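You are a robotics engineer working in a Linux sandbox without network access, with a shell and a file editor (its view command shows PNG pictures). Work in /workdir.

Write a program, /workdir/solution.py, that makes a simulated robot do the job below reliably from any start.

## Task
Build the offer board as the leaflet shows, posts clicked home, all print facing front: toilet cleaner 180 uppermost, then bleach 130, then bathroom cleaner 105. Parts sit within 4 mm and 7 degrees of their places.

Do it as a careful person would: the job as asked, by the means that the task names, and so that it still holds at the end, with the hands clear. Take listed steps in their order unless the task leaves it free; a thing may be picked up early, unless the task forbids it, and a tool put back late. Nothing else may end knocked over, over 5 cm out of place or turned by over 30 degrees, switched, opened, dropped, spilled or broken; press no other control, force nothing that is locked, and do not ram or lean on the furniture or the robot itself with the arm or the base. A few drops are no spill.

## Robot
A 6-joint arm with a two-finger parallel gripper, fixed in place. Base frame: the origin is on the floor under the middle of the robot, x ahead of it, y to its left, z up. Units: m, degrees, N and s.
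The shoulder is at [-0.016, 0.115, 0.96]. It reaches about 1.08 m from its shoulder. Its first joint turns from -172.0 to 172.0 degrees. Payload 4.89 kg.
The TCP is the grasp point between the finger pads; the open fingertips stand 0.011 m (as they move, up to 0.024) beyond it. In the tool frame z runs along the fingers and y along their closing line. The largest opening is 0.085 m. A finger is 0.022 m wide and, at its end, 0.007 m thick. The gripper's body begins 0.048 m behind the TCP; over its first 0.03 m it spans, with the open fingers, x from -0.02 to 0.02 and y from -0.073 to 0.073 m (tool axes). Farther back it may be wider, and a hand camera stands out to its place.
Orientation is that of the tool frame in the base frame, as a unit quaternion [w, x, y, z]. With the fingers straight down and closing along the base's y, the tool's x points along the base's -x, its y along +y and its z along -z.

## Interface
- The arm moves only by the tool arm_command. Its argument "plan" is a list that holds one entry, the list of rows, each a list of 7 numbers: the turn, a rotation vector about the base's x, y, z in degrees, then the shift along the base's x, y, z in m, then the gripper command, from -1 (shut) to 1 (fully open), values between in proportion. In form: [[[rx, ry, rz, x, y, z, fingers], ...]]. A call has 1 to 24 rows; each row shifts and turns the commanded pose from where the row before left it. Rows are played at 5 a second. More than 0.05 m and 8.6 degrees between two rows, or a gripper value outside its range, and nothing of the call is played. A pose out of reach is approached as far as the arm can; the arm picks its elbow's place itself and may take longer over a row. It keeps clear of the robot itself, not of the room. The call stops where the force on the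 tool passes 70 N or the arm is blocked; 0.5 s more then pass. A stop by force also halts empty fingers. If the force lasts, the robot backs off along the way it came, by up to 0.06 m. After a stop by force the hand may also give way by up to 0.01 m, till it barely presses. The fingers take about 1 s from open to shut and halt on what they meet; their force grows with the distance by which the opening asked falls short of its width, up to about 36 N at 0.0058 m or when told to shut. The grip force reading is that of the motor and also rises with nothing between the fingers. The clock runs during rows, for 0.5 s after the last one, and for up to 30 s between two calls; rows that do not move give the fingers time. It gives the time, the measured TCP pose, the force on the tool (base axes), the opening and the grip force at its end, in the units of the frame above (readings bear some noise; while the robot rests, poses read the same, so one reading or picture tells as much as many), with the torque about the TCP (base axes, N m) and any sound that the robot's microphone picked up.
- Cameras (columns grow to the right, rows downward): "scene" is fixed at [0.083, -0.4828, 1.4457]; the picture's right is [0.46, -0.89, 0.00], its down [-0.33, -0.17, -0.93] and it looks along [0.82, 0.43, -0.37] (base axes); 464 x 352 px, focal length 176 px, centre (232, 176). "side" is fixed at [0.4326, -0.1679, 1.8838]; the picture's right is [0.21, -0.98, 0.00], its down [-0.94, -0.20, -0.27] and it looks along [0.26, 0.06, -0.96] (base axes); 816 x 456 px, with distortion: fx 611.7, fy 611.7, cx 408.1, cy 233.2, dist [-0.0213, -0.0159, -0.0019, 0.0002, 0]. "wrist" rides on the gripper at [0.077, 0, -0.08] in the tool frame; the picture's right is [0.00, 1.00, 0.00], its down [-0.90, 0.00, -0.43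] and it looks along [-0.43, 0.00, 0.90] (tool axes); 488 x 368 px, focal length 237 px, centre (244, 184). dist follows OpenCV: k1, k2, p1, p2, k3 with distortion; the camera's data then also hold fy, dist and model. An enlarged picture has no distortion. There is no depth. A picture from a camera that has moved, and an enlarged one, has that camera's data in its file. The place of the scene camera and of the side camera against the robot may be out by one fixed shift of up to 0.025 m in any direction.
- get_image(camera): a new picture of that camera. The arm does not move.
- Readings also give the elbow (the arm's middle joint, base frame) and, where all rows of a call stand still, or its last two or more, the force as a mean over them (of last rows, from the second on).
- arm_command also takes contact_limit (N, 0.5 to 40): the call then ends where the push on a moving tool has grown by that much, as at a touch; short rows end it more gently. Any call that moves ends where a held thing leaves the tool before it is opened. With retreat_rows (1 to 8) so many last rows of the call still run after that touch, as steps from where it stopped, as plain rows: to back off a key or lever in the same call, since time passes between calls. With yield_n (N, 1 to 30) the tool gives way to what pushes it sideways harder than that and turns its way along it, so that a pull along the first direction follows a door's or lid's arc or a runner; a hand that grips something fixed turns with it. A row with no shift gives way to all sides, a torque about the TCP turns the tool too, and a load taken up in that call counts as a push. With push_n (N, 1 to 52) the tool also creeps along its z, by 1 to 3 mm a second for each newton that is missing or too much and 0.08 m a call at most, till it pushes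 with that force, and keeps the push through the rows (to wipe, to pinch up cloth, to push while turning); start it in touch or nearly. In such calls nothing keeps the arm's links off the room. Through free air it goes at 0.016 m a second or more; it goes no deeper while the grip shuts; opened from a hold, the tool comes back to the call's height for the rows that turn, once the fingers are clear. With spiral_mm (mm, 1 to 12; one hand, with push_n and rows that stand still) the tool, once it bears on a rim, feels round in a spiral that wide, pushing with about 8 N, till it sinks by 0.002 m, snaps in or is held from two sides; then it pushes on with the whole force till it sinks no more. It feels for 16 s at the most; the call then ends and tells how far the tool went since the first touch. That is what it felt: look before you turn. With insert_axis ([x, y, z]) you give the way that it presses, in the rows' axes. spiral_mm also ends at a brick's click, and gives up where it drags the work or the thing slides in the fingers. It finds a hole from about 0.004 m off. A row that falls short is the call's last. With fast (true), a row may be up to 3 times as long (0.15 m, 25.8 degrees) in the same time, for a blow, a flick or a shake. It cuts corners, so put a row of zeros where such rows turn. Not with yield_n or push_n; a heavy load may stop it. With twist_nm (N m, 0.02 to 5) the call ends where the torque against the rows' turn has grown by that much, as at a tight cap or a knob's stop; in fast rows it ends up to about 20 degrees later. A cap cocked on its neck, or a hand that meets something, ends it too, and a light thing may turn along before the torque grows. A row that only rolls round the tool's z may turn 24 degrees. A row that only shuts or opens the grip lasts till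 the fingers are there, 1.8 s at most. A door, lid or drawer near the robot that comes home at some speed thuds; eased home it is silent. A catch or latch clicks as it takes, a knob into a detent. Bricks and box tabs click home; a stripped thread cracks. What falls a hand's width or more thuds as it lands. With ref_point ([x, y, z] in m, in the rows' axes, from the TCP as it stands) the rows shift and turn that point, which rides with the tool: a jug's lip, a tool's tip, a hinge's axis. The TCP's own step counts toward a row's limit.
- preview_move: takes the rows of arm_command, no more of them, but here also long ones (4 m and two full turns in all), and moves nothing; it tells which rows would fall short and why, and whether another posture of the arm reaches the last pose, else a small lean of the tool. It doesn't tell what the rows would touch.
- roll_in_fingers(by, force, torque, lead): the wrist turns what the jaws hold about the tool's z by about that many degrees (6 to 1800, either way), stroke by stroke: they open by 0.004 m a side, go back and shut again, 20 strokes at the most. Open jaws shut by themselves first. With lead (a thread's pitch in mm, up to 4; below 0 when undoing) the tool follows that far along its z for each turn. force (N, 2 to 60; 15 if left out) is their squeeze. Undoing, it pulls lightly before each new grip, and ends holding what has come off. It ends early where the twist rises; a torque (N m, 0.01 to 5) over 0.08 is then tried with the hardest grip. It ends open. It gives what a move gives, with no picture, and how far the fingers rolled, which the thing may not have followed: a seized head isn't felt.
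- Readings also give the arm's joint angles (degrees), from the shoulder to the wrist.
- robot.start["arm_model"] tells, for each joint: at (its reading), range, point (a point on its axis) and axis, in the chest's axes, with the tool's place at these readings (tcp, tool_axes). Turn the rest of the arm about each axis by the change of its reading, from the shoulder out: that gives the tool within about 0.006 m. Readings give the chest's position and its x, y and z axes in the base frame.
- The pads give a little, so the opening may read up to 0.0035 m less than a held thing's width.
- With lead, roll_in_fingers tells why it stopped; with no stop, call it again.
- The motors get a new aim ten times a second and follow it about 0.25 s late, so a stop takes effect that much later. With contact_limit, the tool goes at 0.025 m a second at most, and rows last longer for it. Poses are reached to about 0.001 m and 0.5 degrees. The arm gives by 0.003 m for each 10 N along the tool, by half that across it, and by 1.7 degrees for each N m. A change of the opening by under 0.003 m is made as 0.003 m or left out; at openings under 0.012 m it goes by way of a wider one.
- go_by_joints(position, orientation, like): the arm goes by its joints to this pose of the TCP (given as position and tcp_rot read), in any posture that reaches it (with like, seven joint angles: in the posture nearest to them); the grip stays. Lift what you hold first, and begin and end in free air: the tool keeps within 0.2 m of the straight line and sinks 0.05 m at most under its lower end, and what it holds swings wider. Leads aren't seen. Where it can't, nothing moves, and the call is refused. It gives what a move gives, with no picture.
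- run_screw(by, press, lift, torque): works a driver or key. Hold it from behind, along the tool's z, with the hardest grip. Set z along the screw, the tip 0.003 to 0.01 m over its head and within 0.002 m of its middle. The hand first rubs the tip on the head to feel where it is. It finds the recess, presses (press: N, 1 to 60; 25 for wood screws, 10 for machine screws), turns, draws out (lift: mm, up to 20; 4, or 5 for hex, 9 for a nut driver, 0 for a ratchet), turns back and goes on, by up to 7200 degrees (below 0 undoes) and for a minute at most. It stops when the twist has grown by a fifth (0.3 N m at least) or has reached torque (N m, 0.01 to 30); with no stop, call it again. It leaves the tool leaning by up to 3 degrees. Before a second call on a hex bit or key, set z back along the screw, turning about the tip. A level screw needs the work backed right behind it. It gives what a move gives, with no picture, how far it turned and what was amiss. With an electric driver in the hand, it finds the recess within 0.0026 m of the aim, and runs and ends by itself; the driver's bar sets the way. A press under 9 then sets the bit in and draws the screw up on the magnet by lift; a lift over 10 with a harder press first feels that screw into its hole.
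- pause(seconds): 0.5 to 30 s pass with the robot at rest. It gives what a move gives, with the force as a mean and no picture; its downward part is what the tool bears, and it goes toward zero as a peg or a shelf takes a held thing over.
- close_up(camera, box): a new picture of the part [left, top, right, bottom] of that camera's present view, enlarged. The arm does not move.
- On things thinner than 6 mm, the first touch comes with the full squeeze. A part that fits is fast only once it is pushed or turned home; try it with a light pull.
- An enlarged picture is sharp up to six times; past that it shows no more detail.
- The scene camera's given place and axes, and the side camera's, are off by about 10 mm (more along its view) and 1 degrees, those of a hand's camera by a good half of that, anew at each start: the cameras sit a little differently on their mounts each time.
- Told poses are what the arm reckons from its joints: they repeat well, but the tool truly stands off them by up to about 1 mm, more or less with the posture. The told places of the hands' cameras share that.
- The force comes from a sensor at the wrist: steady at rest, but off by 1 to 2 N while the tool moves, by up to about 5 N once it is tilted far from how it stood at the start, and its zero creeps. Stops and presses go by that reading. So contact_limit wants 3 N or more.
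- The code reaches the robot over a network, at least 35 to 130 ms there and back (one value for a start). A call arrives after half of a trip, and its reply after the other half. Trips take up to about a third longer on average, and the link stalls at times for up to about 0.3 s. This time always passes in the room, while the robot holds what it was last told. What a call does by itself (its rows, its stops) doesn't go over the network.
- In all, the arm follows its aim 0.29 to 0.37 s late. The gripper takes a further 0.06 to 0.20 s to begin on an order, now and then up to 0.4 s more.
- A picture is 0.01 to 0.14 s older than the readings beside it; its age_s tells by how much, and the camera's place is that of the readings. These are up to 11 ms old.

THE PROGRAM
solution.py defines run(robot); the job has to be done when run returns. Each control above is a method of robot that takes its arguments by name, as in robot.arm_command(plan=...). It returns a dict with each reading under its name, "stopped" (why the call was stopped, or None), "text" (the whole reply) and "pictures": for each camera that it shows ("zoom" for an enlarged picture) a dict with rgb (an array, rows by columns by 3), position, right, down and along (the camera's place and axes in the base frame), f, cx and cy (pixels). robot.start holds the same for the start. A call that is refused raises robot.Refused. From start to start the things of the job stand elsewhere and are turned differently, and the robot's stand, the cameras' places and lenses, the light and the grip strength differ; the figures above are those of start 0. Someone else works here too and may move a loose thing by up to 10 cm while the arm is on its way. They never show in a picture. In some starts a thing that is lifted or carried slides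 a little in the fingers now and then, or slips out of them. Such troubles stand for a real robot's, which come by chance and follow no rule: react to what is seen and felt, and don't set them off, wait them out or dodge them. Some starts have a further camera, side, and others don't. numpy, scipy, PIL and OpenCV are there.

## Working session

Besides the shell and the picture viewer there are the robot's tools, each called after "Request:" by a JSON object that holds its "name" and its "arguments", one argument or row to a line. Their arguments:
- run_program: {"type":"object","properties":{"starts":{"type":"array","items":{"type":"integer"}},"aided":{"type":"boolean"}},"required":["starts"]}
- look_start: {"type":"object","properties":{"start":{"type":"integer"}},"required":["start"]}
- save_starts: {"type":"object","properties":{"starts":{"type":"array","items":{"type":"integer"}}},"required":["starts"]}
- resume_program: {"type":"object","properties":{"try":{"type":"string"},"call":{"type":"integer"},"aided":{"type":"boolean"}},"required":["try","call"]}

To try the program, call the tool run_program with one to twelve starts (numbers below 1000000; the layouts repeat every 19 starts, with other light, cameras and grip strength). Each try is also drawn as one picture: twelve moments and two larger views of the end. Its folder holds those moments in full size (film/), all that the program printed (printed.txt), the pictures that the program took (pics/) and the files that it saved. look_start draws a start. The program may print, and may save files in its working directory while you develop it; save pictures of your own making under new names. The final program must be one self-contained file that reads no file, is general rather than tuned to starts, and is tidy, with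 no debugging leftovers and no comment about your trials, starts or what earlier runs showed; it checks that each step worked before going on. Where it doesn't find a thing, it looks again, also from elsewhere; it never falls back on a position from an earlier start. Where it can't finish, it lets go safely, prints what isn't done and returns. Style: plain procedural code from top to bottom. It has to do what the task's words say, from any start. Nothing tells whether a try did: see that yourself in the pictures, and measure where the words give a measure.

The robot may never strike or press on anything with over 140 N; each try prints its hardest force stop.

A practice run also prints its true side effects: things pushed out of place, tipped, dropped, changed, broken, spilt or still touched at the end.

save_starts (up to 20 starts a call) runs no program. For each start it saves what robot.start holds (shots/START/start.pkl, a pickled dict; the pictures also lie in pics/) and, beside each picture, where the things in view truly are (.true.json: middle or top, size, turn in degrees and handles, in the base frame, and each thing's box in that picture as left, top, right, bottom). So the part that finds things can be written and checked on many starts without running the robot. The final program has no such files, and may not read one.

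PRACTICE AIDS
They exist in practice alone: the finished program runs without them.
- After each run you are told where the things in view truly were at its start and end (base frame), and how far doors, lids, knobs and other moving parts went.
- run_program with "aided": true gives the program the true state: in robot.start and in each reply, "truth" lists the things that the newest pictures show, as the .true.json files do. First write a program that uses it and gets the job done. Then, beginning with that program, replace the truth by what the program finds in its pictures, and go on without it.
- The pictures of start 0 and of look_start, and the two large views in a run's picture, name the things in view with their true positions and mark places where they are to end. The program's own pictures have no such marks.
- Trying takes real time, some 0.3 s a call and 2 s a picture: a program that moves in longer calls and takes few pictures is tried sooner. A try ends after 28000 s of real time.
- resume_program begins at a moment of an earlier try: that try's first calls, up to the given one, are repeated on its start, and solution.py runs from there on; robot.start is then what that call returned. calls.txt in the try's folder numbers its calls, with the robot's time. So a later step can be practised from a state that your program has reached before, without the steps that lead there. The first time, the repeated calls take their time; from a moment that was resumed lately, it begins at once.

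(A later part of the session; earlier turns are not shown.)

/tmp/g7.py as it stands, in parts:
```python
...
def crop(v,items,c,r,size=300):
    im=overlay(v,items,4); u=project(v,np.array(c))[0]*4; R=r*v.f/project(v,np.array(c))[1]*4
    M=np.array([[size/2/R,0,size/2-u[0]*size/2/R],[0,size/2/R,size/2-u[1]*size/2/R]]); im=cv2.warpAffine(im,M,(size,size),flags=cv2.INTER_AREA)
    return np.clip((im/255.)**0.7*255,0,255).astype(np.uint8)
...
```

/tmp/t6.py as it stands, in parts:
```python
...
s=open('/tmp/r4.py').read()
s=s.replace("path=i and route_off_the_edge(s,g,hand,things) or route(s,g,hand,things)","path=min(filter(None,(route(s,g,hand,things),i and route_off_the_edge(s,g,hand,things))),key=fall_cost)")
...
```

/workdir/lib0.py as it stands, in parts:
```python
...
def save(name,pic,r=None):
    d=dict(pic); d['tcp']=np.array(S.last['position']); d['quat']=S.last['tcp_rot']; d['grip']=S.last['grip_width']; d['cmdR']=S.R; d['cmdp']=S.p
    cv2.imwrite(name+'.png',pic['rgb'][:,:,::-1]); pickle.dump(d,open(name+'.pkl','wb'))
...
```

Request:
{"name": "run_program", "arguments": {
  "starts": [141,142,143,144,145,146,147,148,149,150],
  "aided": false
}}

```text
start 141: the program ran to its end; ended at 1442 s after 694 calls; force stops 0; side effects: none; picture: runs/060_start141/film.png
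truly, at the start (base frame, m): orange offer panel middle [0.501, 0.149, 0.774], turned 95.0 degrees; figure one tile middle [0.495, -0.345, 0.771], turned -90.0 degrees; figure zero tile middle [0.543, -0.403, 0.771], turned -90.0 degrees; figure five tile middle [0.447, -0.461, 0.771], turned -90.0 degrees; blue offer panel middle [0.607, 0.156, 0.774], turned 114.0 degrees; figure one tile middle [0.447, -0.287, 0.771], turned -90.0 degrees; figure three tile middle [0.495, -0.461, 0.771], turned -90.0 degrees; figure zero tile middle [0.543, -0.345, 0.771], turned -90.0 degrees; teal offer panel middle [0.431, 0.14, 0.774], turned -89.0 degrees; figure one tile middle [0.543, -0.461, 0.771], turned -90.0 degrees; figure eight tile middle [0.447, -0.403, 0.771], turned -90.0 degrees; figure zero tile middle [0.495, -0.287, 0.771], turned -90.0 degrees; yellow header panel middle [0.692, 0.183, 0.777], turned -90.0 degrees; post cap middle [0.423, -0.03, 0.757], turned 75.0 degrees; post cap middle [0.505, -0.231, 0.757], turned -41.0 degrees; red star middle [0.462, -0.102, 0.788], turned -90.0 degrees
truly, at the end (base frame, m): orange offer panel middle [0.6, -0.101, 0.796], turned -90.0 degrees; figure one tile middle [0.591, -0.104, 0.844], turned -90.0 degrees; figure zero tile middle [0.592, -0.171, 0.894], turned -90.0 degrees; figure five tile middle [0.592, -0.171, 0.794], turned -89.0 degrees; blue offer panel middle [0.599, -0.102, 0.846], turned -90.0 degrees; figure one tile middle [0.592, -0.103, 0.794], turned -91.0 degrees; figure three tile middle [0.591, -0.138, 0.844], turned -90.0 degrees; figure zero tile middle [0.591, -0.172, 0.844], turned -90.0 degrees; teal offer panel middle [0.599, -0.101, 0.896], turned -90.0 degrees; figure one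 tile middle [0.591, -0.103, 0.894], turned -90.0 degrees; figure eight tile middle [0.591, -0.137, 0.894], turned -90.0 degrees; figure zero tile middle [0.592, -0.137, 0.794], turned -90.0 degrees; yellow header panel middle [0.612, -0.101, 0.948], turned -90.0 degrees; post cap middle [0.612, -0.212, 0.97], turned -90.0 degrees; post cap middle [0.612, 0.009, 0.97], turned -90.0 degrees; red star middle [0.611, -0.101, 1.0], turned -90.0 degrees
The offer board is built.

start 142: the program ran to its end; ended at 1473 s after 657 calls; force stops 0; side effects: none; picture: runs/060_start142/film.png
truly, at the start (base frame, m): orange offer panel middle [0.667, 0.155, 0.774], turned 95.0 degrees; figure one tile middle [0.645, -0.395, 0.771], turned -90.0 degrees; figure zero tile middle [0.693, -0.453, 0.771], turned -90.0 degrees; figure five tile middle [0.597, -0.511, 0.771], turned -90.0 degrees; blue offer panel middle [0.761, 0.191, 0.774], turned 97.0 degrees; figure one tile middle [0.597, -0.337, 0.771], turned -90.0 degrees; figure three tile middle [0.645, -0.511, 0.771], turned -90.0 degrees; figure zero tile middle [0.693, -0.395, 0.771], turned -90.0 degrees; teal offer panel middle [0.551, 0.095, 0.772], turned -78.0 degrees; figure one tile middle [0.693, -0.511, 0.771], turned -90.0 degrees; figure eight tile middle [0.597, -0.453, 0.771], turned -90.0 degrees; figure zero tile middle [0.645, -0.337, 0.771], turned -90.0 degrees; yellow header panel middle [0.842, 0.133, 0.777], turned -90.0 degrees; post cap middle [0.867, -0.119, 0.757], turned -119.0 degrees; post cap middle [0.657, -0.251, 0.757], turned 178.0 degrees; red star middle [0.612, -0.152, 0.788], turned -90.0 degrees
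truly, at the end (base frame, m): orange offer panel middle [0.75, -0.152, 0.796], turned -90.0 degrees; figure one tile middle [0.741, -0.154, 0.844], turned -90.0 degrees; figure zero tile middle [0.741, -0.223, 0.894], turned -90.0 degrees; figure five tile middle [0.742, -0.222, 0.794], turned -90.0 degrees; blue offer panel middle [0.749, -0.153, 0.846], turned -90.0 degrees; figure one tile middle [0.742, -0.153, 0.794], turned -90.0 degrees; figure three tile middle [0.743, -0.189, 0.844], turned -90.0 degrees; figure zero tile middle [0.74, -0.223, 0.844], turned -90.0 degrees; teal offer panel middle [0.749, -0.153, 0.896], turned -90.0 degrees; figure one tile middle [0.74, -0.154, 0.894], turned -90.0 degrees; figure eight tile middle [0.741, -0.189, 0.894], turned -90.0 degrees; figure zero tile middle [0.742, -0.188, 0.794], turned -90.0 degrees; yellow header panel middle [0.762, -0.152, 0.948], turned -90.0 degrees; post cap middle [0.762, -0.041, 0.97], turned -90.0 degrees; post cap middle [0.762, -0.263, 0.97], turned 90.0 degrees; red star middle [0.76, -0.152, 1.0], turned -90.0 degrees
The offer board is built.

start 143: the program ran to its end; ended at 1433 s after 650 calls; force stops 0; side effects: none; picture: runs/060_start143/film.png
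truly, at the start (base frame, m): orange offer panel middle [0.583, 0.35, 0.774], turned -73.0 degrees; figure one tile middle [0.545, -0.195, 0.771], turned -90.0 degrees; figure zero tile middle [0.593, -0.253, 0.771], turned -90.0 degrees; figure five tile middle [0.497, -0.311, 0.771], turned -90.0 degrees; blue offer panel middle [0.657, 0.36, 0.774], turned 91.0 degrees; figure one tile middle [0.497, -0.137, 0.771], turned -90.0 degrees; figure three tile middle [0.545, -0.311, 0.771], turned -90.0 degrees; figure zero tile middle [0.593, -0.195, 0.771], turned -90.0 degrees; teal offer panel middle [0.494, 0.333, 0.774], turned -90.0 degrees; figure one tile middle [0.593, -0.311, 0.771], turned -90.0 degrees; figure eight tile middle [0.497, -0.253, 0.771], turned -90.0 degrees; figure zero tile middle [0.545, -0.137, 0.771], turned -90.0 degrees; yellow header panel middle [0.742, 0.333, 0.777], turned -90.0 degrees; post cap middle [0.496, 0.179, 0.757], turned -77.0 degrees; post cap middle [0.496, -0.08, 0.757], turned 88.0 degrees; red star middle [0.512, 0.048, 0.788], turned -90.0 degrees
truly, at the end (base frame, m): orange offer panel middle [0.65, 0.048, 0.796], turned -90.0 degrees; figure one tile middle [0.64, 0.045, 0.844], turned -90.0 degrees; figure zero tile middle [0.64, -0.023, 0.894], turned -90.0 degrees; figure five tile middle [0.642, -0.022, 0.794], turned -90.0 degrees; blue offer panel middle [0.649, 0.047, 0.846], turned -90.0 degrees; figure one tile middle [0.642, 0.047, 0.794], turned -90.0 degrees; figure three tile middle [0.64, 0.011, 0.844], turned -90.0 degrees; figure zero tile middle [0.64, -0.023, 0.844], turned -90.0 degrees; teal offer panel middle [0.649, 0.047, 0.896], turned -90.0 degrees; figure one tile middle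 [0.641, 0.045, 0.894], turned -90.0 degrees; figure eight tile middle [0.641, 0.011, 0.894], turned -90.0 degrees; figure zero tile middle [0.642, 0.012, 0.794], turned -90.0 degrees; yellow header panel middle [0.662, 0.048, 0.948], turned -90.0 degrees; post cap middle [0.662, -0.063, 0.97], turned -90.0 degrees; post cap middle [0.662, 0.159, 0.97], turned -90.0 degrees; red star middle [0.659, 0.048, 1.0], turned -90.0 degrees
The offer board is built.

start 144: the program ran to its end; ended at 1555 s after 681 calls; force stops 0; side effects: none; picture: runs/060_start144/film.png
truly, at the start (base frame, m): orange offer panel middle [0.556, 0.362, 0.774], turned -83.0 degrees; figure one tile middle [0.545, -0.245, 0.771], turned -90.0 degrees; figure zero tile middle [0.593, -0.303, 0.771], turned -90.0 degrees; figure five tile middle [0.497, -0.361, 0.771], turned -90.0 degrees; blue offer panel middle [0.65, 0.283, 0.774], turned -90.0 degrees; figure one tile middle [0.497, -0.187, 0.771], turned -90.0 degrees; figure three tile middle [0.545, -0.361, 0.771], turned -90.0 degrees; figure zero tile middle [0.593, -0.245, 0.771], turned -90.0 degrees; teal offer panel middle [0.426, 0.23, 0.755], turned 90.0 degrees; figure one tile middle [0.593, -0.361, 0.771], turned -90.0 degrees; figure eight tile middle [0.497, -0.303, 0.771], turned -90.0 degrees; figure zero tile middle [0.545, -0.187, 0.771], turned -90.0 degrees; yellow header panel middle [0.742, 0.283, 0.777], turned -90.0 degrees; post cap middle [0.557, 0.052, 0.757], turned -114.0 degrees; post cap middle [0.762, -0.098, 0.757], turned -159.0 degrees; red star middle [0.512, -0.002, 0.788], turned -90.0 degrees
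truly, at the end (base frame, m): orange offer panel middle [0.65, -0.001, 0.796], turned -90.0 degrees; figure one tile middle [0.641, -0.005, 0.844], turned -90.0 degrees; figure zero tile middle [0.643, -0.073, 0.894], turned -90.0 degrees; figure five tile middle [0.642, -0.071, 0.794], turned -90.0 degrees; blue offer panel middle [0.649, -0.003, 0.846], turned -90.0 degrees; figure one tile middle [0.642, -0.003, 0.794], turned -90.0 degrees; figure three tile middle [0.643, -0.039, 0.844], turned -90.0 degrees; figure zero tile middle [0.643, -0.073, 0.844], turned -90.0 degrees; teal offer panel middle [0.649, -0.003, 0.896], turned -90.0 degrees; figure one tile middle [0.643, -0.005, 0.894], turned -90.0 degrees; figure eight tile middle [0.643, -0.039, 0.894], turned -90.0 degrees; figure zero tile middle [0.642, -0.037, 0.794], turned -90.0 degrees; yellow header panel middle [0.662, -0.003, 0.948], turned -90.0 degrees; post cap middle [0.662, 0.109, 0.97], turned -90.0 degrees; post cap middle [0.662, -0.113, 0.97], turned -90.0 degrees; red star middle [0.662, -0.002, 1.0], turned -90.0 degrees
figure 0 for the toilet cleaner: it slipped out of the fingers
header: it slipped out of the fingers
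The offer board is built.

start 145: the program ran to its end; ended at 1387 s after 624 calls; force stops 0; side effects: none; picture: runs/060_start145/film.png
truly, at the start (base frame, m): orange offer panel middle [0.672, 0.233, 0.774], turned -90.0 degrees; figure one tile middle [0.645, -0.295, 0.771], turned -90.0 degrees; figure zero tile middle [0.693, -0.353, 0.771], turned -90.0 degrees; figure five tile middle [0.597, -0.411, 0.771], turned -90.0 degrees; blue offer panel middle [0.753, 0.31, 0.774], turned -96.0 degrees; figure one tile middle [0.597, -0.237, 0.771], turned -90.0 degrees; figure three tile middle [0.645, -0.411, 0.771], turned -90.0 degrees; figure zero tile middle [0.693, -0.295, 0.771], turned -90.0 degrees; teal offer panel middle [0.595, 0.283, 0.774], turned 79.0 degrees; figure one tile middle [0.693, -0.411, 0.771], turned -90.0 degrees; figure eight tile middle [0.597, -0.353, 0.771], turned -90.0 degrees; figure zero tile middle [0.645, -0.237, 0.771], turned -90.0 degrees; yellow header panel middle [0.842, 0.233, 0.777], turned -90.0 degrees; post cap middle [0.865, -0.01, 0.757], turned -26.0 degrees; post cap middle [0.888, -0.11, 0.755], turned -180.0 degrees; red star middle [0.612, -0.052, 0.788], turned -90.0 degrees
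truly, at the end (base frame, m): orange offer panel middle [0.75, -0.052, 0.796], turned -90.0 degrees; figure one tile middle [0.74, -0.054, 0.844], turned -90.0 degrees; figure zero tile middle [0.74, -0.122, 0.894], turned -90.0 degrees; figure five tile middle [0.741, -0.122, 0.794], turned -90.0 degrees; blue offer panel middle [0.749, -0.053, 0.846], turned -90.0 degrees; figure one tile middle [0.742, -0.054, 0.794], turned -90.0 degrees; figure three tile middle [0.741, -0.089, 0.844], turned -90.0 degrees; figure zero tile middle [0.741, -0.123, 0.844], turned -90.0 degrees; teal offer panel middle [0.749, -0.053, 0.896], turned -90.0 degrees; figure one tile middle [0.741, -0.055, 0.894], turned -90.0 degrees; figure eight tile middle [0.741, -0.089, 0.894], turned -90.0 degrees; figure zero tile middle [0.741, -0.088, 0.794], turned -90.0 degrees; yellow header panel middle [0.762, -0.053, 0.948], turned -90.0 degrees; post cap middle [0.762, -0.162, 0.97], turned 90.0 degrees; post cap middle [0.762, 0.059, 0.97], turned 90.0 degrees; red star middle [0.76, -0.053, 1.0], turned -90.0 degrees
The offer board is built.

start 146: the program ran to its end; ended at 1232 s after 533 calls; force stops 0; side effects: none; picture: runs/060_start146/film.png
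truly, at the start (base frame, m): orange offer panel middle [0.584, 0.282, 0.774], turned 98.0 degrees; figure one tile middle [0.545, -0.295, 0.771], turned -90.0 degrees; figure zero tile middle [0.593, -0.353, 0.771], turned -90.0 degrees; figure five tile middle [0.497, -0.411, 0.771], turned -90.0 degrees; blue offer panel middle [0.65, 0.233, 0.774], turned -90.0 degrees; figure one tile middle [0.497, -0.237, 0.771], turned -90.0 degrees; figure three tile middle [0.545, -0.411, 0.771], turned -90.0 degrees; figure zero tile middle [0.593, -0.295, 0.771], turned -90.0 degrees; teal offer panel middle [0.444, 0.231, 0.765], turned -90.0 degrees; figure one tile middle [0.593, -0.411, 0.771], turned -90.0 degrees; figure eight tile middle [0.497, -0.353, 0.771], turned -90.0 degrees; figure zero tile middle [0.545, -0.237, 0.771], turned -90.0 degrees; yellow header panel middle [0.742, 0.233, 0.777], turned -90.0 degrees; post cap middle [0.472, 0.07, 0.757], turned 54.0 degrees; post cap middle [0.45, -0.158, 0.753], turned 98.0 degrees; red star middle [0.512, -0.052, 0.788], turned -90.0 degrees
truly, at the end (base frame, m): orange offer panel middle [0.65, -0.051, 0.796], turned -90.0 degrees; figure one tile middle [0.641, -0.053, 0.844], turned -90.0 degrees; figure zero tile middle [0.641, -0.122, 0.894], turned -90.0 degrees; figure five tile middle [0.642, -0.122, 0.794], turned -90.0 degrees; blue offer panel middle [0.649, -0.051, 0.846], turned -90.0 degrees; figure one tile middle [0.642, -0.054, 0.794], turned -90.0 degrees; figure three tile middle [0.641, -0.087, 0.844], turned -90.0 degrees; figure zero tile middle [0.64, -0.121, 0.844], turned -90.0 degrees; teal offer panel middle [0.649, -0.052, 0.896], turned -90.0 degrees; figure one tile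 middle [0.641, -0.054, 0.894], turned -90.0 degrees; figure eight tile middle [0.641, -0.088, 0.894], turned -90.0 degrees; figure zero tile middle [0.642, -0.087, 0.794], turned -90.0 degrees; yellow header panel middle [0.662, -0.052, 0.948], turned -90.0 degrees; post cap middle [0.662, 0.059, 0.97], turned -90.0 degrees; post cap middle [0.662, -0.163, 0.97], turned -90.0 degrees; red star middle [0.661, -0.052, 1.0], turned -90.0 degrees
The offer board is built.

start 147: the program ran to its end; ended at 1338 s after 584 calls; force stops 0; side effects: none; picture: runs/060_start147/film.png
truly, at the start (base frame, m): orange offer panel middle [0.672, 0.233, 0.774], turned -90.0 degrees; figure one tile middle [0.645, -0.295, 0.771], turned -90.0 degrees; figure zero tile middle [0.693, -0.353, 0.771], turned -90.0 degrees; figure five tile middle [0.597, -0.411, 0.771], turned -90.0 degrees; blue offer panel middle [0.773, 0.315, 0.774], turned -84.0 degrees; figure one tile middle [0.597, -0.237, 0.771], turned -90.0 degrees; figure three tile middle [0.645, -0.411, 0.771], turned -90.0 degrees; figure zero tile middle [0.693, -0.295, 0.771], turned -90.0 degrees; teal offer panel middle [0.594, 0.233, 0.774], turned -90.0 degrees; figure one tile middle [0.693, -0.411, 0.771], turned -90.0 degrees; figure eight tile middle [0.597, -0.353, 0.771], turned -90.0 degrees; figure zero tile middle [0.645, -0.237, 0.771], turned -90.0 degrees; yellow header panel middle [0.842, 0.233, 0.777], turned -90.0 degrees; post cap middle [0.627, 0.089, 0.757], turned -112.0 degrees; post cap middle [0.862, -0.122, 0.757], turned -28.0 degrees; red star middle [0.612, -0.052, 0.788], turned -90.0 degrees
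truly, at the end (base frame, m): orange offer panel middle [0.75, -0.052, 0.796], turned -90.0 degrees; figure one tile middle [0.74, -0.055, 0.844], turned -90.0 degrees; figure zero tile middle [0.74, -0.122, 0.894], turned -90.0 degrees; figure five tile middle [0.741, -0.121, 0.794], turned -90.0 degrees; blue offer panel middle [0.749, -0.053, 0.846], turned -90.0 degrees; figure one tile middle [0.742, -0.053, 0.794], turned -90.0 degrees; figure three tile middle [0.741, -0.089, 0.844], turned -90.0 degrees; figure zero tile middle [0.741, -0.123, 0.844], turned -90.0 degrees; teal offer panel middle [0.749, -0.051, 0.896], turned -90.0 degrees; figure one tile middle [0.743, -0.053, 0.894], turned -90.0 degrees; figure eight tile middle [0.741, -0.087, 0.894], turned -90.0 degrees; figure zero tile middle [0.742, -0.088, 0.794], turned -90.0 degrees; yellow header panel middle [0.762, -0.053, 0.948], turned -90.0 degrees; post cap middle [0.762, -0.163, 0.97], turned -90.0 degrees; post cap middle [0.762, 0.059, 0.97], turned 90.0 degrees; red star middle [0.761, -0.053, 1.0], turned -90.0 degrees
The offer board is built.

start 148: the program ran to its end; ended at 1290 s after 569 calls; force stops 0; side effects: none; picture: runs/060_start148/film.png
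truly, at the start (base frame, m): orange offer panel middle [0.584, 0.214, 0.774], turned -85.0 degrees; figure one tile middle [0.545, -0.345, 0.771], turned -90.0 degrees; figure zero tile middle [0.593, -0.403, 0.771], turned -90.0 degrees; figure five tile middle [0.497, -0.461, 0.771], turned -90.0 degrees; blue offer panel middle [0.65, 0.183, 0.774], turned -90.0 degrees; figure one tile middle [0.497, -0.287, 0.771], turned -90.0 degrees; figure three tile middle [0.545, -0.461, 0.771], turned -90.0 degrees; figure zero tile middle [0.593, -0.345, 0.771], turned -90.0 degrees; teal offer panel middle [0.437, 0.237, 0.765], turned -91.0 degrees; figure one tile middle [0.593, -0.461, 0.771], turned -90.0 degrees; figure eight tile middle [0.497, -0.403, 0.771], turned -90.0 degrees; figure zero tile middle [0.545, -0.287, 0.771], turned -90.0 degrees; yellow header panel middle [0.71, 0.184, 0.759], turned 89.0 degrees; post cap middle [0.537, 0.004, 0.757], turned -14.0 degrees; post cap middle [0.471, -0.165, 0.757], turned -59.0 degrees; red star middle [0.512, -0.102, 0.788], turned -90.0 degrees
truly, at the end (base frame, m): orange offer panel middle [0.65, -0.101, 0.796], turned -90.0 degrees; figure one tile middle [0.641, -0.104, 0.844], turned -90.0 degrees; figure zero tile middle [0.641, -0.171, 0.894], turned -90.0 degrees; figure five tile middle [0.643, -0.171, 0.794], turned -90.0 degrees; blue offer panel middle [0.649, -0.101, 0.846], turned -90.0 degrees; figure one tile middle [0.642, -0.103, 0.794], turned -90.0 degrees; figure three tile middle [0.641, -0.138, 0.844], turned -90.0 degrees; figure zero tile middle [0.641, -0.172, 0.844], turned -90.0 degrees; teal offer panel middle [0.649, -0.101, 0.896], turned -90.0 degrees; figure one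 tile middle [0.641, -0.103, 0.894], turned -90.0 degrees; figure eight tile middle [0.641, -0.137, 0.894], turned -90.0 degrees; figure zero tile middle [0.642, -0.137, 0.794], turned -90.0 degrees; yellow header panel middle [0.662, -0.103, 0.948], turned -90.0 degrees; post cap middle [0.662, -0.213, 0.97], turned 90.0 degrees; post cap middle [0.662, 0.009, 0.97], turned -90.0 degrees; red star middle [0.661, -0.103, 1.0], turned -90.0 degrees
The offer board is built.

start 149: the program ran to its end; ended at 1542 s after 655 calls; force stops 0; side effects: none; picture: runs/060_start149/film.png
truly, at the start (base frame, m): orange offer panel middle [0.718, 0.347, 0.774], turned 76.0 degrees; figure one tile middle [0.695, -0.195, 0.771], turned -90.0 degrees; figure zero tile middle [0.743, -0.253, 0.771], turned -90.0 degrees; figure five tile middle [0.647, -0.311, 0.771], turned -90.0 degrees; blue offer panel middle [0.85, 0.358, 0.774], turned 93.0 degrees; figure one tile middle [0.647, -0.137, 0.771], turned -90.0 degrees; figure three tile middle [0.695, -0.311, 0.771], turned -90.0 degrees; figure zero tile middle [0.743, -0.195, 0.771], turned -90.0 degrees; teal offer panel middle [0.644, 0.333, 0.774], turned -90.0 degrees; figure one tile middle [0.743, -0.311, 0.771], turned -90.0 degrees; figure eight tile middle [0.647, -0.253, 0.771], turned -90.0 degrees; figure zero tile middle [0.695, -0.137, 0.771], turned -90.0 degrees; yellow header panel middle [0.892, 0.333, 0.777], turned -90.0 degrees; post cap middle [0.599, 0.039, 0.753], turned 105.0 degrees; post cap middle [0.813, -0.197, 0.757], turned -136.0 degrees; red star middle [0.662, 0.048, 0.788], turned -90.0 degrees
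truly, at the end (base frame, m): orange offer panel middle [0.8, 0.048, 0.796], turned -90.0 degrees; figure one tile middle [0.791, 0.046, 0.844], turned -90.0 degrees; figure zero tile middle [0.791, -0.023, 0.894], turned -90.0 degrees; figure five tile middle [0.793, -0.022, 0.794], turned -90.0 degrees; blue offer panel middle [0.799, 0.048, 0.846], turned -90.0 degrees; figure one tile middle [0.792, 0.046, 0.794], turned -90.0 degrees; figure three tile middle [0.791, 0.012, 0.844], turned -90.0 degrees; figure zero tile middle [0.791, -0.022, 0.844], turned -90.0 degrees; teal offer panel middle [0.799, 0.047, 0.896], turned -90.0 degrees; figure one tile middle [0.79, 0.045, 0.894], turned -90.0 degrees; figure eight tile middle [0.793, 0.011, 0.894], turned -90.0 degrees; figure zero tile middle [0.792, 0.012, 0.794], turned -90.0 degrees; yellow header panel middle [0.812, 0.048, 0.948], turned -90.0 degrees; post cap middle [0.812, -0.063, 0.97], turned -90.0 degrees; post cap middle [0.812, 0.159, 0.97], turned -90.0 degrees; red star middle [0.81, 0.048, 1.0], turned -90.0 degrees
bleach panel: it slipped out of the fingers
toilet cleaner panel: it slipped out of the fingers
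The offer board is built.

start 150: the program ran to its end; ended at 1328 s after 579 calls; force stops 0; side effects: none; picture: runs/060_start150/film.png
truly, at the start (base frame, m): orange offer panel middle [0.572, 0.133, 0.774], turned -90.0 degrees; figure one tile middle [0.545, -0.395, 0.771], turned -90.0 degrees; figure zero tile middle [0.593, -0.453, 0.771], turned -90.0 degrees; figure five tile middle [0.497, -0.511, 0.771], turned -90.0 degrees; blue offer panel middle [0.65, 0.133, 0.774], turned -90.0 degrees; figure one tile middle [0.497, -0.337, 0.771], turned -90.0 degrees; figure three tile middle [0.545, -0.511, 0.771], turned -90.0 degrees; figure zero tile middle [0.593, -0.395, 0.771], turned -90.0 degrees; teal offer panel middle [0.468, 0.228, 0.774], turned 90.0 degrees; figure one tile middle [0.593, -0.511, 0.771], turned -90.0 degrees; figure eight tile middle [0.497, -0.453, 0.771], turned -90.0 degrees; figure zero tile middle [0.545, -0.337, 0.771], turned -90.0 degrees; yellow header panel middle [0.742, 0.133, 0.777], turned -90.0 degrees; post cap middle [0.478, 0.0, 0.757], turned 109.0 degrees; post cap middle [0.562, -0.251, 0.757], turned -114.0 degrees; red star middle [0.512, -0.152, 0.788], turned -90.0 degrees
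truly, at the end (base frame, m): orange offer panel middle [0.65, -0.153, 0.796], turned -90.0 degrees; figure one tile middle [0.641, -0.153, 0.844], turned -90.0 degrees; figure zero tile middle [0.641, -0.223, 0.894], turned -90.0 degrees; figure five tile middle [0.642, -0.222, 0.794], turned -90.0 degrees; blue offer panel middle [0.649, -0.151, 0.846], turned -90.0 degrees; figure one tile middle [0.642, -0.154, 0.794], turned -90.0 degrees; figure three tile middle [0.641, -0.187, 0.844], turned -90.0 degrees; figure zero tile middle [0.642, -0.221, 0.844], turned -90.0 degrees; teal offer panel middle [0.649, -0.153, 0.896], turned -90.0 degrees; figure one tile middle [0.641, -0.155, 0.894], turned -90.0 degrees; figure eight tile middle [0.641, -0.188, 0.894], turned -90.0 degrees; figure zero tile middle [0.642, -0.189, 0.794], turned -90.0 degrees; yellow header panel middle [0.662, -0.153, 0.948], turned -90.0 degrees; post cap middle [0.662, -0.041, 0.97], turned 90.0 degrees; post cap middle [0.662, -0.263, 0.97], turned -90.0 degrees; red star middle [0.66, -0.152, 1.0], turned -90.0 degrees
The offer board is built.
```

```bash
cd /workdir; cmp solution.py /tmp/final_B.py && echo same; ls runs | tail -12; for d in runs/060_*; do echo $d; cat $d/printed.txt; done
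```

```text
same
058_start138
059_start120
060_start141
060_start142
060_start143
060_start144
060_start145
060_start146
060_start147
060_start148
060_start149
060_start150
runs/060_start141
The offer board is built.
runs/060_start142
The offer board is built.
runs/060_start143
The offer board is built.
runs/060_start144
figure 0 for the toilet cleaner: it slipped out of the fingers
header: it slipped out of the fingers
The offer board is built.
runs/060_start145
The offer board is built.
runs/060_start146
The offer board is built.
runs/060_start147
The offer board is built.
runs/060_start148
The offer board is built.
runs/060_start149
bleach panel: it slipped out of the fingers
toilet cleaner panel: it slipped out of the fingers
The offer board is built.
runs/060_start150
The offer board is built.
```

View /workdir/runs/060_start149/film.png

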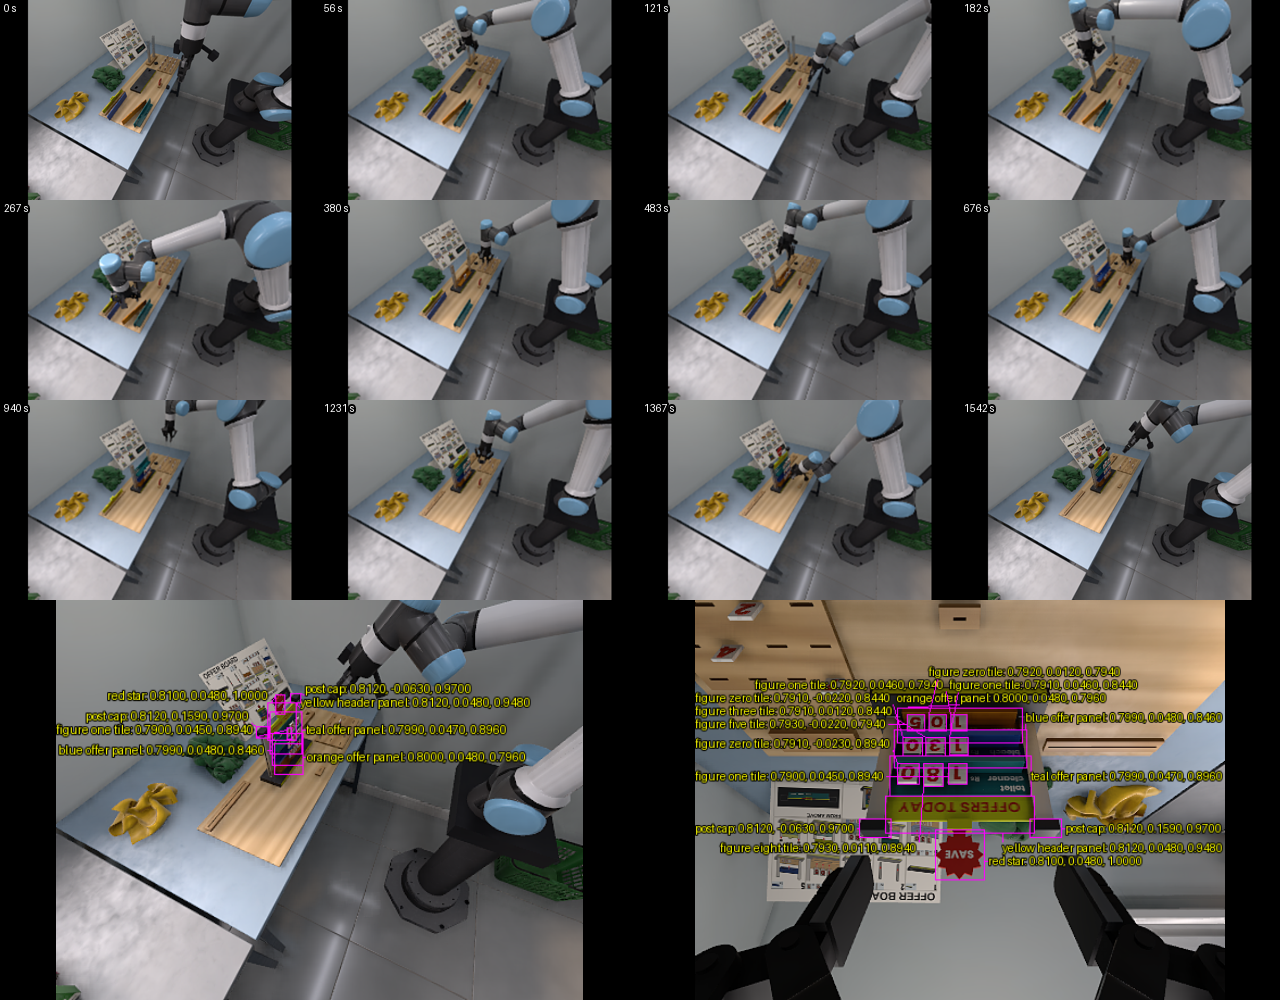

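```bash
cd /workdir; ls runs/060_start141 runs/060_start141/film; ls runs/060_start141/pics | tail -4; python - <<'E'
import glob
from PIL import Image, ImageDraw
W,H=420,317
m=Image.new('RGB',(W*4,H*3))
for i,d in enumerate(sorted(glob.glob('runs/060_start*'))):
    p=sorted(glob.glob(d+'/pics/*wrist.png'),key=lambda s:int(s.split('/')[-1].split('_')[0]))[-1]
    im=Image.open(p).convert('RGB').rotate(180)
    im=im.crop((104,90,384,301)).resize((W,H),Image.LANCZOS)
    ImageDraw.Draw(im).text((4,4),d[-8:],fill=(255,255,0))
    m.paste(im,(i%4*W,i//4*H))
m.save('view/ends060.png')
E
for d in runs/060_*; do echo -n "$d "; grep -ciE "click|snap" $d/calls.txt; done; head -5 runs/060_start141/calls.txt
```

```text
runs/060_start141:
calls.txt
film
film.png
pics
printed.txt
solution.py

runs/060_start141/film:
00_0s.png
01_53s.png
02_116s.png
03_178s.png
04_268s.png
05_345s.png
06_479s.png
07_594s.png
08_826s.png
09_1141s.png
10_1267s.png
11_1442s.png
743_zoom.json
743_zoom.png
745_zoom.json
745_zoom.png
runs/060_start141 0
runs/060_start142 0
runs/060_start143 0
runs/060_start144 0
runs/060_start145 0
runs/060_start146 0
runs/060_start147 0
runs/060_start148 0
runs/060_start149 0
runs/060_start150 0
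1 4.3 s arm_command
2 4.4 s close_up
3 11.6 s arm_command
4 11.7 s close_up
5 11.8 s close_up
```

View /workdir/view/ends060.png

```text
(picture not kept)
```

```bash
cd /workdir; sed -n 1480,1860p solution.py
```

```text
    if rise > 0 and lowest.max() + rise > point[2] - 0.0008:
        return None
    overhang = np.linalg.norm((middle_of(part, part.pose) - point)[:2])
    return SimpleNamespace(tool=inverse(part.pose) @ shift(z=rise) @ tool, width=grip.width,
                           cost=grip.cost + 50 * rise + 10 * overhang)


def crowding(tools, opening, things):
    """A cost for how near the robot comes to things at these tool poses; infinite if it can't go."""
    hand = hand_boxes(opening)
    fingers = joined(*[placed(tool, hand[:6]) for tool in tools])
    closest = gap(fingers, things)
    if closest < 0.0003:
        return np.inf
    body = clearance(tools, hand[6:], things)
    if body < 0.003:
        return np.inf
    aside = gap(placed(shift(z=0.005), fingers), things)
    return 100 * max(0.012 - body, 0) + 200 * max(0.004 - aside, 0) + 300 * max(0.002 - closest, 0)


def picking_cost(part, grip, things):
    """The cost of taking the part with the grip, and the best opening for it."""
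    tool = part.pose @ grip.tool
    if tool[2, 2] > 0.05 or joints_for(shift(z=LIFT + 0.015) @ tool) is None:
        return np.inf, 0.0
    way = [tool @ shift(z=-back) for back in (0.0, 0.02, 0.04, STANDOFF)]
    options = []
    for play_room, cost in ((0.012, 0), (0.008, 0.1), (0.005, 0.4), (0.003, 1)):
        opening = min(grip.width + 2 * play_room, FULL_OPENING)
        if gap(placed(grip.tool, hand_boxes(opening)), part.shape.boxes) > 0.002:
            options.append((cost + crowding(way, opening, things), opening))
            if options[-1][0] < 0.2:
                break
    return min(options, default=(np.inf, 0.0))


def new_place(parent, seat, entry, cost, final=False, aslant=False):
    """A seat in the parent's axes, or else in the base frame."""
    return SimpleNamespace(parent=parent, seat=seat, entry=entry, cost=cost, final=final, aslant=aslant)


def pose_of(place):
    return place.parent.pose @ place.seat if place.parent else place.seat


def seats_of(part):
    """Posts and caps have no front, so they go in either way round."""
    return [part.seat, part.seat @ turn(z=180)] if part.kind in ("post", "cap") else [part.seat]


def final_places(part):
    return [new_place(part.parent, seat, part.entry, 0, True) for seat in seats_of(part)]


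def free_spots(part, lay):
    """Places for a part that is turned like this, on the tray or left of it; best are those in front of the base."""
    things, places = joined(placed(job.tray, TRAY[1:]), part_boxes(part)), []
    for x, y in [*product((-0.16, -0.13, -0.1, -0.08, -0.04, 0.08), np.arange(-0.12, 0.38, 0.025)),
                 *product((-0.08, -0.03, 0.02), (0.45, 0.49, 0.53))]:
        pose = job.tray @ shift(x, y) @ lay @ shift(*-part.shape.middle)
        points = points_of(part, pose)
        levels, depths = level_at(points), apply(inverse(job.tray), points)[:, 0]
        on_flat_floor = np.ptp(levels) < 0.001 and levels[0] < job.tray[2, 3] - 0.01
        if on_flat_floor and -0.195 < depths.min() and depths.max() < 0.13:
            pose[2, 3] += (levels - points[:, 2]).max()
            room = gap(placed(pose, part.shape.boxes), things, 0.06)
            cost = 2 + 3 * (lay[2, 2] < 0.5) + 30 * (0.06 - room) + abs(y) + 4 * (x > 0) + 2 * (y > 0.4)
            places += [new_place(None, pose, 0.0, cost)] * (room > 0.008)
    return sorted(places, key=lambda place: place.cost)


def tipping_places(panel):
    """Places where a panel, held by its ledge, can be set down aslant.

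    The upper finger then tips it onto its foot as the hand draws back on the level.
    """
    things, places = obstacles(panel), []
    grips = [grip for grip in all_grips("panel") if grip.tool[0, 2] > 0.999][:4]
    for (lean, cost), yaw in product(((45, 0), (54, 2)), range(0, 360, 45)):
        spots = (new_place(None, spot.seat, 0.0, spot.cost + cost, aslant=True)
                 for spot in free_spots(panel, turn(z=yaw) @ turn(y=lean)))
        roomy = (spot for spot in spots if any(placing_cost(spot, grip, things) < spot.cost + 1.5 for grip in grips))
        places += islice(roomy, 2)
    return places


def open_places(part):
    """The best free places for each way of lying there."""
    lays = [turn(z=yaw) @ lay for lay, yaw in product(LAYS[part.kind], range(0, 360, 45))]
    places = [place for lay in lays for place in free_spots(part, lay)[:2]]
    on_its_back = part.kind == "panel" and part.pose[2, 0] < -0.5
    return places + tipping_places(part) if on_its_back else places


def standing_places(part):
    """Places where the part ends up standing: the holders, and its own seat turned round."""
    places = []
    for seat, yaw in product(free_holders(part), (0, 180)):
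        half_x, half_y, depth = HOLDER_SLOTS[part.kind]
        slot = shape(box(-half_x, half_x, -half_y, half_y, -0.002, 0), level_outline(half_x, half_y, depth))
        holder = SimpleNamespace(shape=slot, pose=seat)
        places.append(new_place(holder, turn(z=yaw), depth, yaw / 360 + distance(seat, job.tool)))
    if part.kind in ("header", "star") and part is job.wanted:
        places.append(new_place(part.parent, part.seat @ turn(z=180), part.entry, 1.5))
    return [place for place in places if part is job.held or distance(pose_of(place), part.pose) > 0.01]


def release_opening(grip):
    return grip.width + (0.003 if grip.width < 0.005 else 0.005)


def fall_at(place, grip):
    """How far a part has to fall when it is let go on the floor, because the pads stand out under it."""
    return 0.0 if place.parent else floor_rise(pose_of(place) @ grip.tool, release_opening(grip))


def tipping_way(place, grip):
    """The tool poses through which the opened hand tips a panel that it has set down aslant."""
    tool = pose_of(place) @ grip.tool
    return [shift(*-back * tool[:2, 2], -0.001) @ tool for back in (0.0, 0.04)]


def placing_cost(place, grip, things):
    """The cost of lowering a part to the place with this grip, and of leaving it there."""
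    tool, rise = pose_of(place) @ grip.tool, place.entry + HOVER
    fall = fall_at(place, grip) if tool[2, 2] < 0.05 else np.inf
    if fall > 0.01 or (place.aslant and grip.tool[0, 2] < 0.98):
        return np.inf
    tool = shift(z=fall) @ tool
    way = [shift(z=z) @ tool for z in np.linspace(rise, 0, 2 + int(rise / 0.04))]
    way += tipping_way(place, grip) if place.aslant else []
    way += [drawn_back(way[-1], STANDOFF)]
    camera_at_the_back = 0.3 * max(tool[0, 0], 0)
    return place.cost + 200 * fall + camera_at_the_back + crowding(way, release_opening(grip), things)


def best_move(part, places, things, whim=0.0, helps=lambda place: True):
    """The cheapest way to take the part to one of the places that help, or None. Whim varies the choice."""
    best, places = None, sorted(places, key=lambda place: place.cost)
    for grip in all_grips(part.kind) if places else []:
        if best and grip.cost + places[0].cost >= best.cost:
            break
        grip = off_the_floor(part, grip) if (part.pose @ grip.tool)[2, 2] < 0.05 else None
        if grip is None:
            continue
        picking, opening = picking_cost(part, grip, things)
        picking += grip.cost + whim * job.random.random()
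        for place in places:
            bound = best.cost if best else np.inf
            cost = picking + placing_cost(place, grip, things) if picking + place.cost < bound else np.inf
            if cost < bound and helps(place):
                best = SimpleNamespace(grip=grip, opening=opening, place=place, cost=cost)
    return best


def next_move(part, whim):
    """The move to the part's seat if there is one, else one that leads there by a new grip, else None."""
    things, final, standing = obstacles(part), final_places(part), standing_places(part)
    verdicts = {id(place): True for place in standing}

    def helps(place):
        if id(place) not in verdicts:
            pose = levelled(pose_of(place)) if place.aslant else pose_of(place)
            there = SimpleNamespace(kind=part.kind, shape=part.shape, pose=pose)
            verdicts[id(place)] = any(best_move(there, onward, things) for onward in (final, standing))
        return verdicts[id(place)]

    return best_move(part, final, things, whim) or best_move(part, standing + open_places(part), things, whim, helps)


# ---------------------------------------------------------------- taking and fitting one part

# Sideways offsets (mm) that are tried in turn when a part does not go in.
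SEARCH = [(0, 0), (0, 0), (1.4, 0), (-1.4, 0), (0, 1.8), (0, -1.8), (2.8, 0), (-2.8, 0), (1.4, 1.8), (-1.4, -1.8)]
FROM_ABOVE = [turn()] + [turn(x=lean) @ turn(z=yaw) for lean in (0, -15, -30) for yaw in (90, -90)]
FROM_THE_FRONT = [turn(y=-pitch) for pitch in (40, 35, 30, 25)]


def confirm_before_grip(part):
    """Corrects the part's pose by a look from just over it; it must not have been moved."""
    view = snap(points_of(part, part.pose), 0.025)
    inks = [unexplained(part, view)]
    fit = rated_fit(part, part.pose, [view], inks, (2, 2, 0.5, 0.3, 0.3, 1.5))
    other = rated_fit(part, part.pose, [view], inks, (12, 12, 0.5, 0.3, 0.3, 4))
    moved = distance(other.pose, fit.pose) > 0.003 and other.score > 1.25 * fit.score + 1
    if not (fit.good or fit.support > 0.6) or moved or distance(fit.pose, part.pose) > 0.005:
        raise Setback("it is no longer where it was")
    part.pose = resting(part, fit.pose)


def fit_in_hand(view, depths=np.arange(0, 0.025, 0.003), benefit=0.1):
    """A fit of the held part, and whether it has slid down by one of the depths or turned in the fingers."""
    part, pose, things = job.held, view.tool @ job.in_hand, solids()
    pivot = view.tool @ shift(z=fingertip(job.opening) - 0.007)
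    firm = fit_shape(part.shape, pose, [view], (0.6, 0.6, 0.8, 0.4, 0.7, 0.4), things, pivot)
    seeds = [shift(z=-sunk) @ pivot @ turn(y=swung) @ inverse(pivot) @ pose
             for sunk, swung in product(depths, (0, 4, -4, 9, -9))]
    fits = [fit_shape(part.shape, seed, [view], (0.7, 0.6, 1.2, 0.4, 1.8, 0.4), things, pivot) for seed in seeds]
    slid = max(fits, key=lambda fit: fit.support * min(fit.weight / max(firm.weight, 1), 1) ** 0.5
               - 0.01 * angle(fit.pose, pose))
    best = slid if slid.support > firm.support + benefit else firm
    if best.support < 0.3:
        raise Setback("it does not show in the fingers as expected")
    return best, best is slid


def measure_in_hand(view, *options):
    """Corrects how the held part sits in the fingers. True if it has slid."""
    fit, slid = fit_in_hand(view, *options)
    job.in_hand = inverse(view.tool) @ fit.pose
    return slid


def pick(part, move):
    """Takes the part and lifts it. If it is not in the fingers as planned, it is put back."""
    grip, job.move, job.asked_opening = move.grip, move, move.opening
    travel(part.pose @ grip.tool @ shift(z=-STANDOFF))
    confirm_before_grip(part)
    tool = part.pose @ grip.tool
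    feel_to(tool @ inverse(job.tool) @ job.aim, 6)
    set_fingers(0.0)
    if not max(grip.width - 0.004, 0.002) < job.opening < grip.width + 0.003:
        set_fingers(move.opening)
        raise Setback("the fingers did not close on it as expected")
    job.in_hand = shift(*(inverse(job.tool) @ tool)[:3, 3] * (1, 0, 1)) @ inverse(grip.tool)
    job.held, part.clicked, taken_at = part, False, job.aim
    get_clear(LIFT)
    if part.kind in ("panel", "header"):
        try:
            fit_in_hand(snap(points_of(part, job.tool @ job.in_hand), 0.02))
        except Setback:
            play(line(job.aim, taken_at, 0.005), contact_limit=4)
            let_go()
            raise


def measure_parent(parent, view):
    """Corrects the pose of what the held part goes into."""
    blockers = joined(solids(parent), placed(view.tool @ job.in_hand, job.held.shape.boxes))
    fit = fit_shape(parent.shape, parent.pose, [view], (1, 1, 0.3, 0.15, 0.15, 0.3), blockers)
    if fit.support > 0.4:
        move_part(parent, fit.pose)


def settle(pose):
    """Brings the held part to the pose, from a little above, again till its foot is right."""
    target = pose @ inverse(job.in_hand)
    if angle(job.tool, target) > 0.45:
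        aim = target @ inverse(job.tool) @ job.aim
    else:
        aim = shift(*(pose - job.tool @ job.in_hand)[:3, 3]) @ job.aim
    for _ in range(4):
        above = shift(z=0.005) @ aim
        if not play(line(job.aim, above, 0.005) + line(above, aim, 0.003), rest=2, contact_limit=5):
            return
        miss = (pose - job.tool @ job.in_hand)[:3, 3]
        if np.linalg.norm(miss[:2]) < 0.0005:
            return
        aim = shift(*0.8 * miss) @ aim


def height_over(goal):
    return (job.tool @ job.in_hand)[2, 3] - goal[2, 3]


def press(force, free, till_click=False):
    """Pushes down in short steps, giving way sideways. True at that force, False if the hand sinks instead."""
    start = job.tool[2, 3]
    for _ in range(18):
        load = job.force - free
        if load[2] > force or (till_click and job.clicked):
            return True
        if start - job.tool[2, 3] > 0.004:
            break
        aside = np.clip(0.00012 * load[:2] * (np.abs(load[:2]) > 2), -0.001, 0.001)
        play([shift(*aside, -0.002) @ job.aim], rest=2)
    return False


def ease_off():
    """Takes the push off without lifting the hand."""
    play(line(job.aim, shift(z=max(job.tool[2, 3] - job.aim[2, 3], 0)) @ job.aim, 0.004), rest=2)


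def lower(goal, near_enough):
    """Lowers the held part till it bears. True if it got near enough to the goal's height."""
    free = job.force
    for _ in range(6):
        play(line(job.aim, shift(z=-height_over(goal) - 0.004) @ job.aim, 0.004), contact_limit=4)
        stopped_at = height_over(goal)
        bears = press(2.5 if stopped_at < near_enough else 8, free)
        if height_over(goal) < (near_enough if bears else -0.002) or height_over(goal) > stopped_at - 0.001:
            break
    ease_off()
    return height_over(goal) < near_enough


def let_go(way=()):
    """Opens the fingers a little, takes them through these tool poses and draws them back."""
    part, job.held = job.held, None
    part.pose, part.sure = job.tool @ job.in_hand, False
    set_fingers(release_opening(job.move.grip))
    for tool in way:
        play(line(job.aim, tool @ inverse(job.tool) @ job.aim, 0.005), rest=1, contact_limit=8)
    feel_to(drawn_back(job.aim, STANDOFF), 8)


def grip_in_hand():
    return SimpleNamespace(tool=inverse(job.in_hand), width=job.move.grip.width)


def held_view(place):
    mouth = apply(pose_of(place), place.entry * UP)
    return snap(np.r_[points_of(job.held, job.tool @ job.in_hand), [mouth]], 0.02)


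def beside(goal, x, y, z):
    """The pose moved along its own level axes and upward."""
    heading = turn(z=np.degrees(np.arctan2(goal[1, 0], goal[0, 0])))
    return shift(*apply(heading, (x, y, z))) @ goal


def feel_rim(place):
    """Stands the held part on the rim of its seat, which tells how low it hangs in the fingers."""
    rim = beside(pose_of(place), -0.005, 0, place.entry)
    feel_to(shift(z=0.022 - height_over(rim)) @ job.aim, 25)
    settle(shift(z=0.022) @ rim)
    lower(rim, 0.03)
    job.in_hand = inverse(job.tool) @ shift(z=-height_over(rim)) @ job.tool @ job.in_hand
    measure_in_hand(held_view(place), (-0.002, 0, 0.002), 0.06)


def put(place):
    """Carries the held part over the place, lines it up, lowers it in and lets go."""
    travel(shift(z=place.entry + HOVER) @ pose_of(place) @ inverse(job.in_hand))
    view = held_view(place)
    doubtful = measure_in_hand(view)
    if place.parent:
        measure_parent(place.parent, view)
    goal = shift(z=fall_at(place, grip_in_hand())) @ pose_of(place)
    near_enough = np.clip(place.entry - 0.0025, 0.0045, 0.006) if place.entry else 0.02
    for x, y in np.array(SEARCH) / 1000:
        if doubtful and 0 < place.entry < 0.02:
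            feel_rim(place)
        settle(beside(goal, x, y, place.entry + 0.004))
        if lower(goal, near_enough):
            break
        doubtful = True
        if not 0 < place.entry < 0.02:
            measure_in_hand(held_view(place))
    else:
        raise Setback("it does not go in")
    let_go(tipping_way(place, job.move.grip) if place.aslant else ())


def touching(point, way, turns):
    """The roomiest tool pose, turned in one of these ways, at which the shut fingers touch the point."""
    tools = []
    for axes in (levelled(job.base.pose) @ one @ DOWNWARD for one in turns):
        pads = corners(placed(axes, hand_boxes(0)[:2])).reshape(-1, 3)
        foremost = pads[pads @ way > (pads @ way).max() - 0.0005].mean(0)
        tools.append(shift(*(point - foremost)) @ axes)
    rooms = [clearance([tool, shift(*-HOVER * way) @ tool], hand_boxes(0)[4:], obstacles()) for tool in tools]
    return tools[np.minimum(rooms, 0.012).argmax()]


def push_home(part):
    """Pushes a part down its guides with the shut fingers, a post till it clicks."""
    job.asked_opening, job.clicked = 0.0, False
    tool = touching(apply(part.pose, corners(part.shape.boxes)[..., 2].max() * UP), -UP, FROM_ABOVE)
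    job.in_hand = inverse(tool) @ part.pose
    travel(shift(z=0.025) @ tool)
    play([], rest=2)
    free = job.force
    lower(goal_of(part), 0.003)
    if part.kind == "post":
        press(58, free, till_click=True)
        part.clicked = job.clicked or height_over(goal_of(part)) < 0.0005
    part.pose, part.sure = shift(z=(job.tool @ job.in_hand - part.pose)[2, 3]) @ part.pose, False
    play(line(job.aim, shift(z=0.04) @ job.tool, 0.008), rest=1)
```

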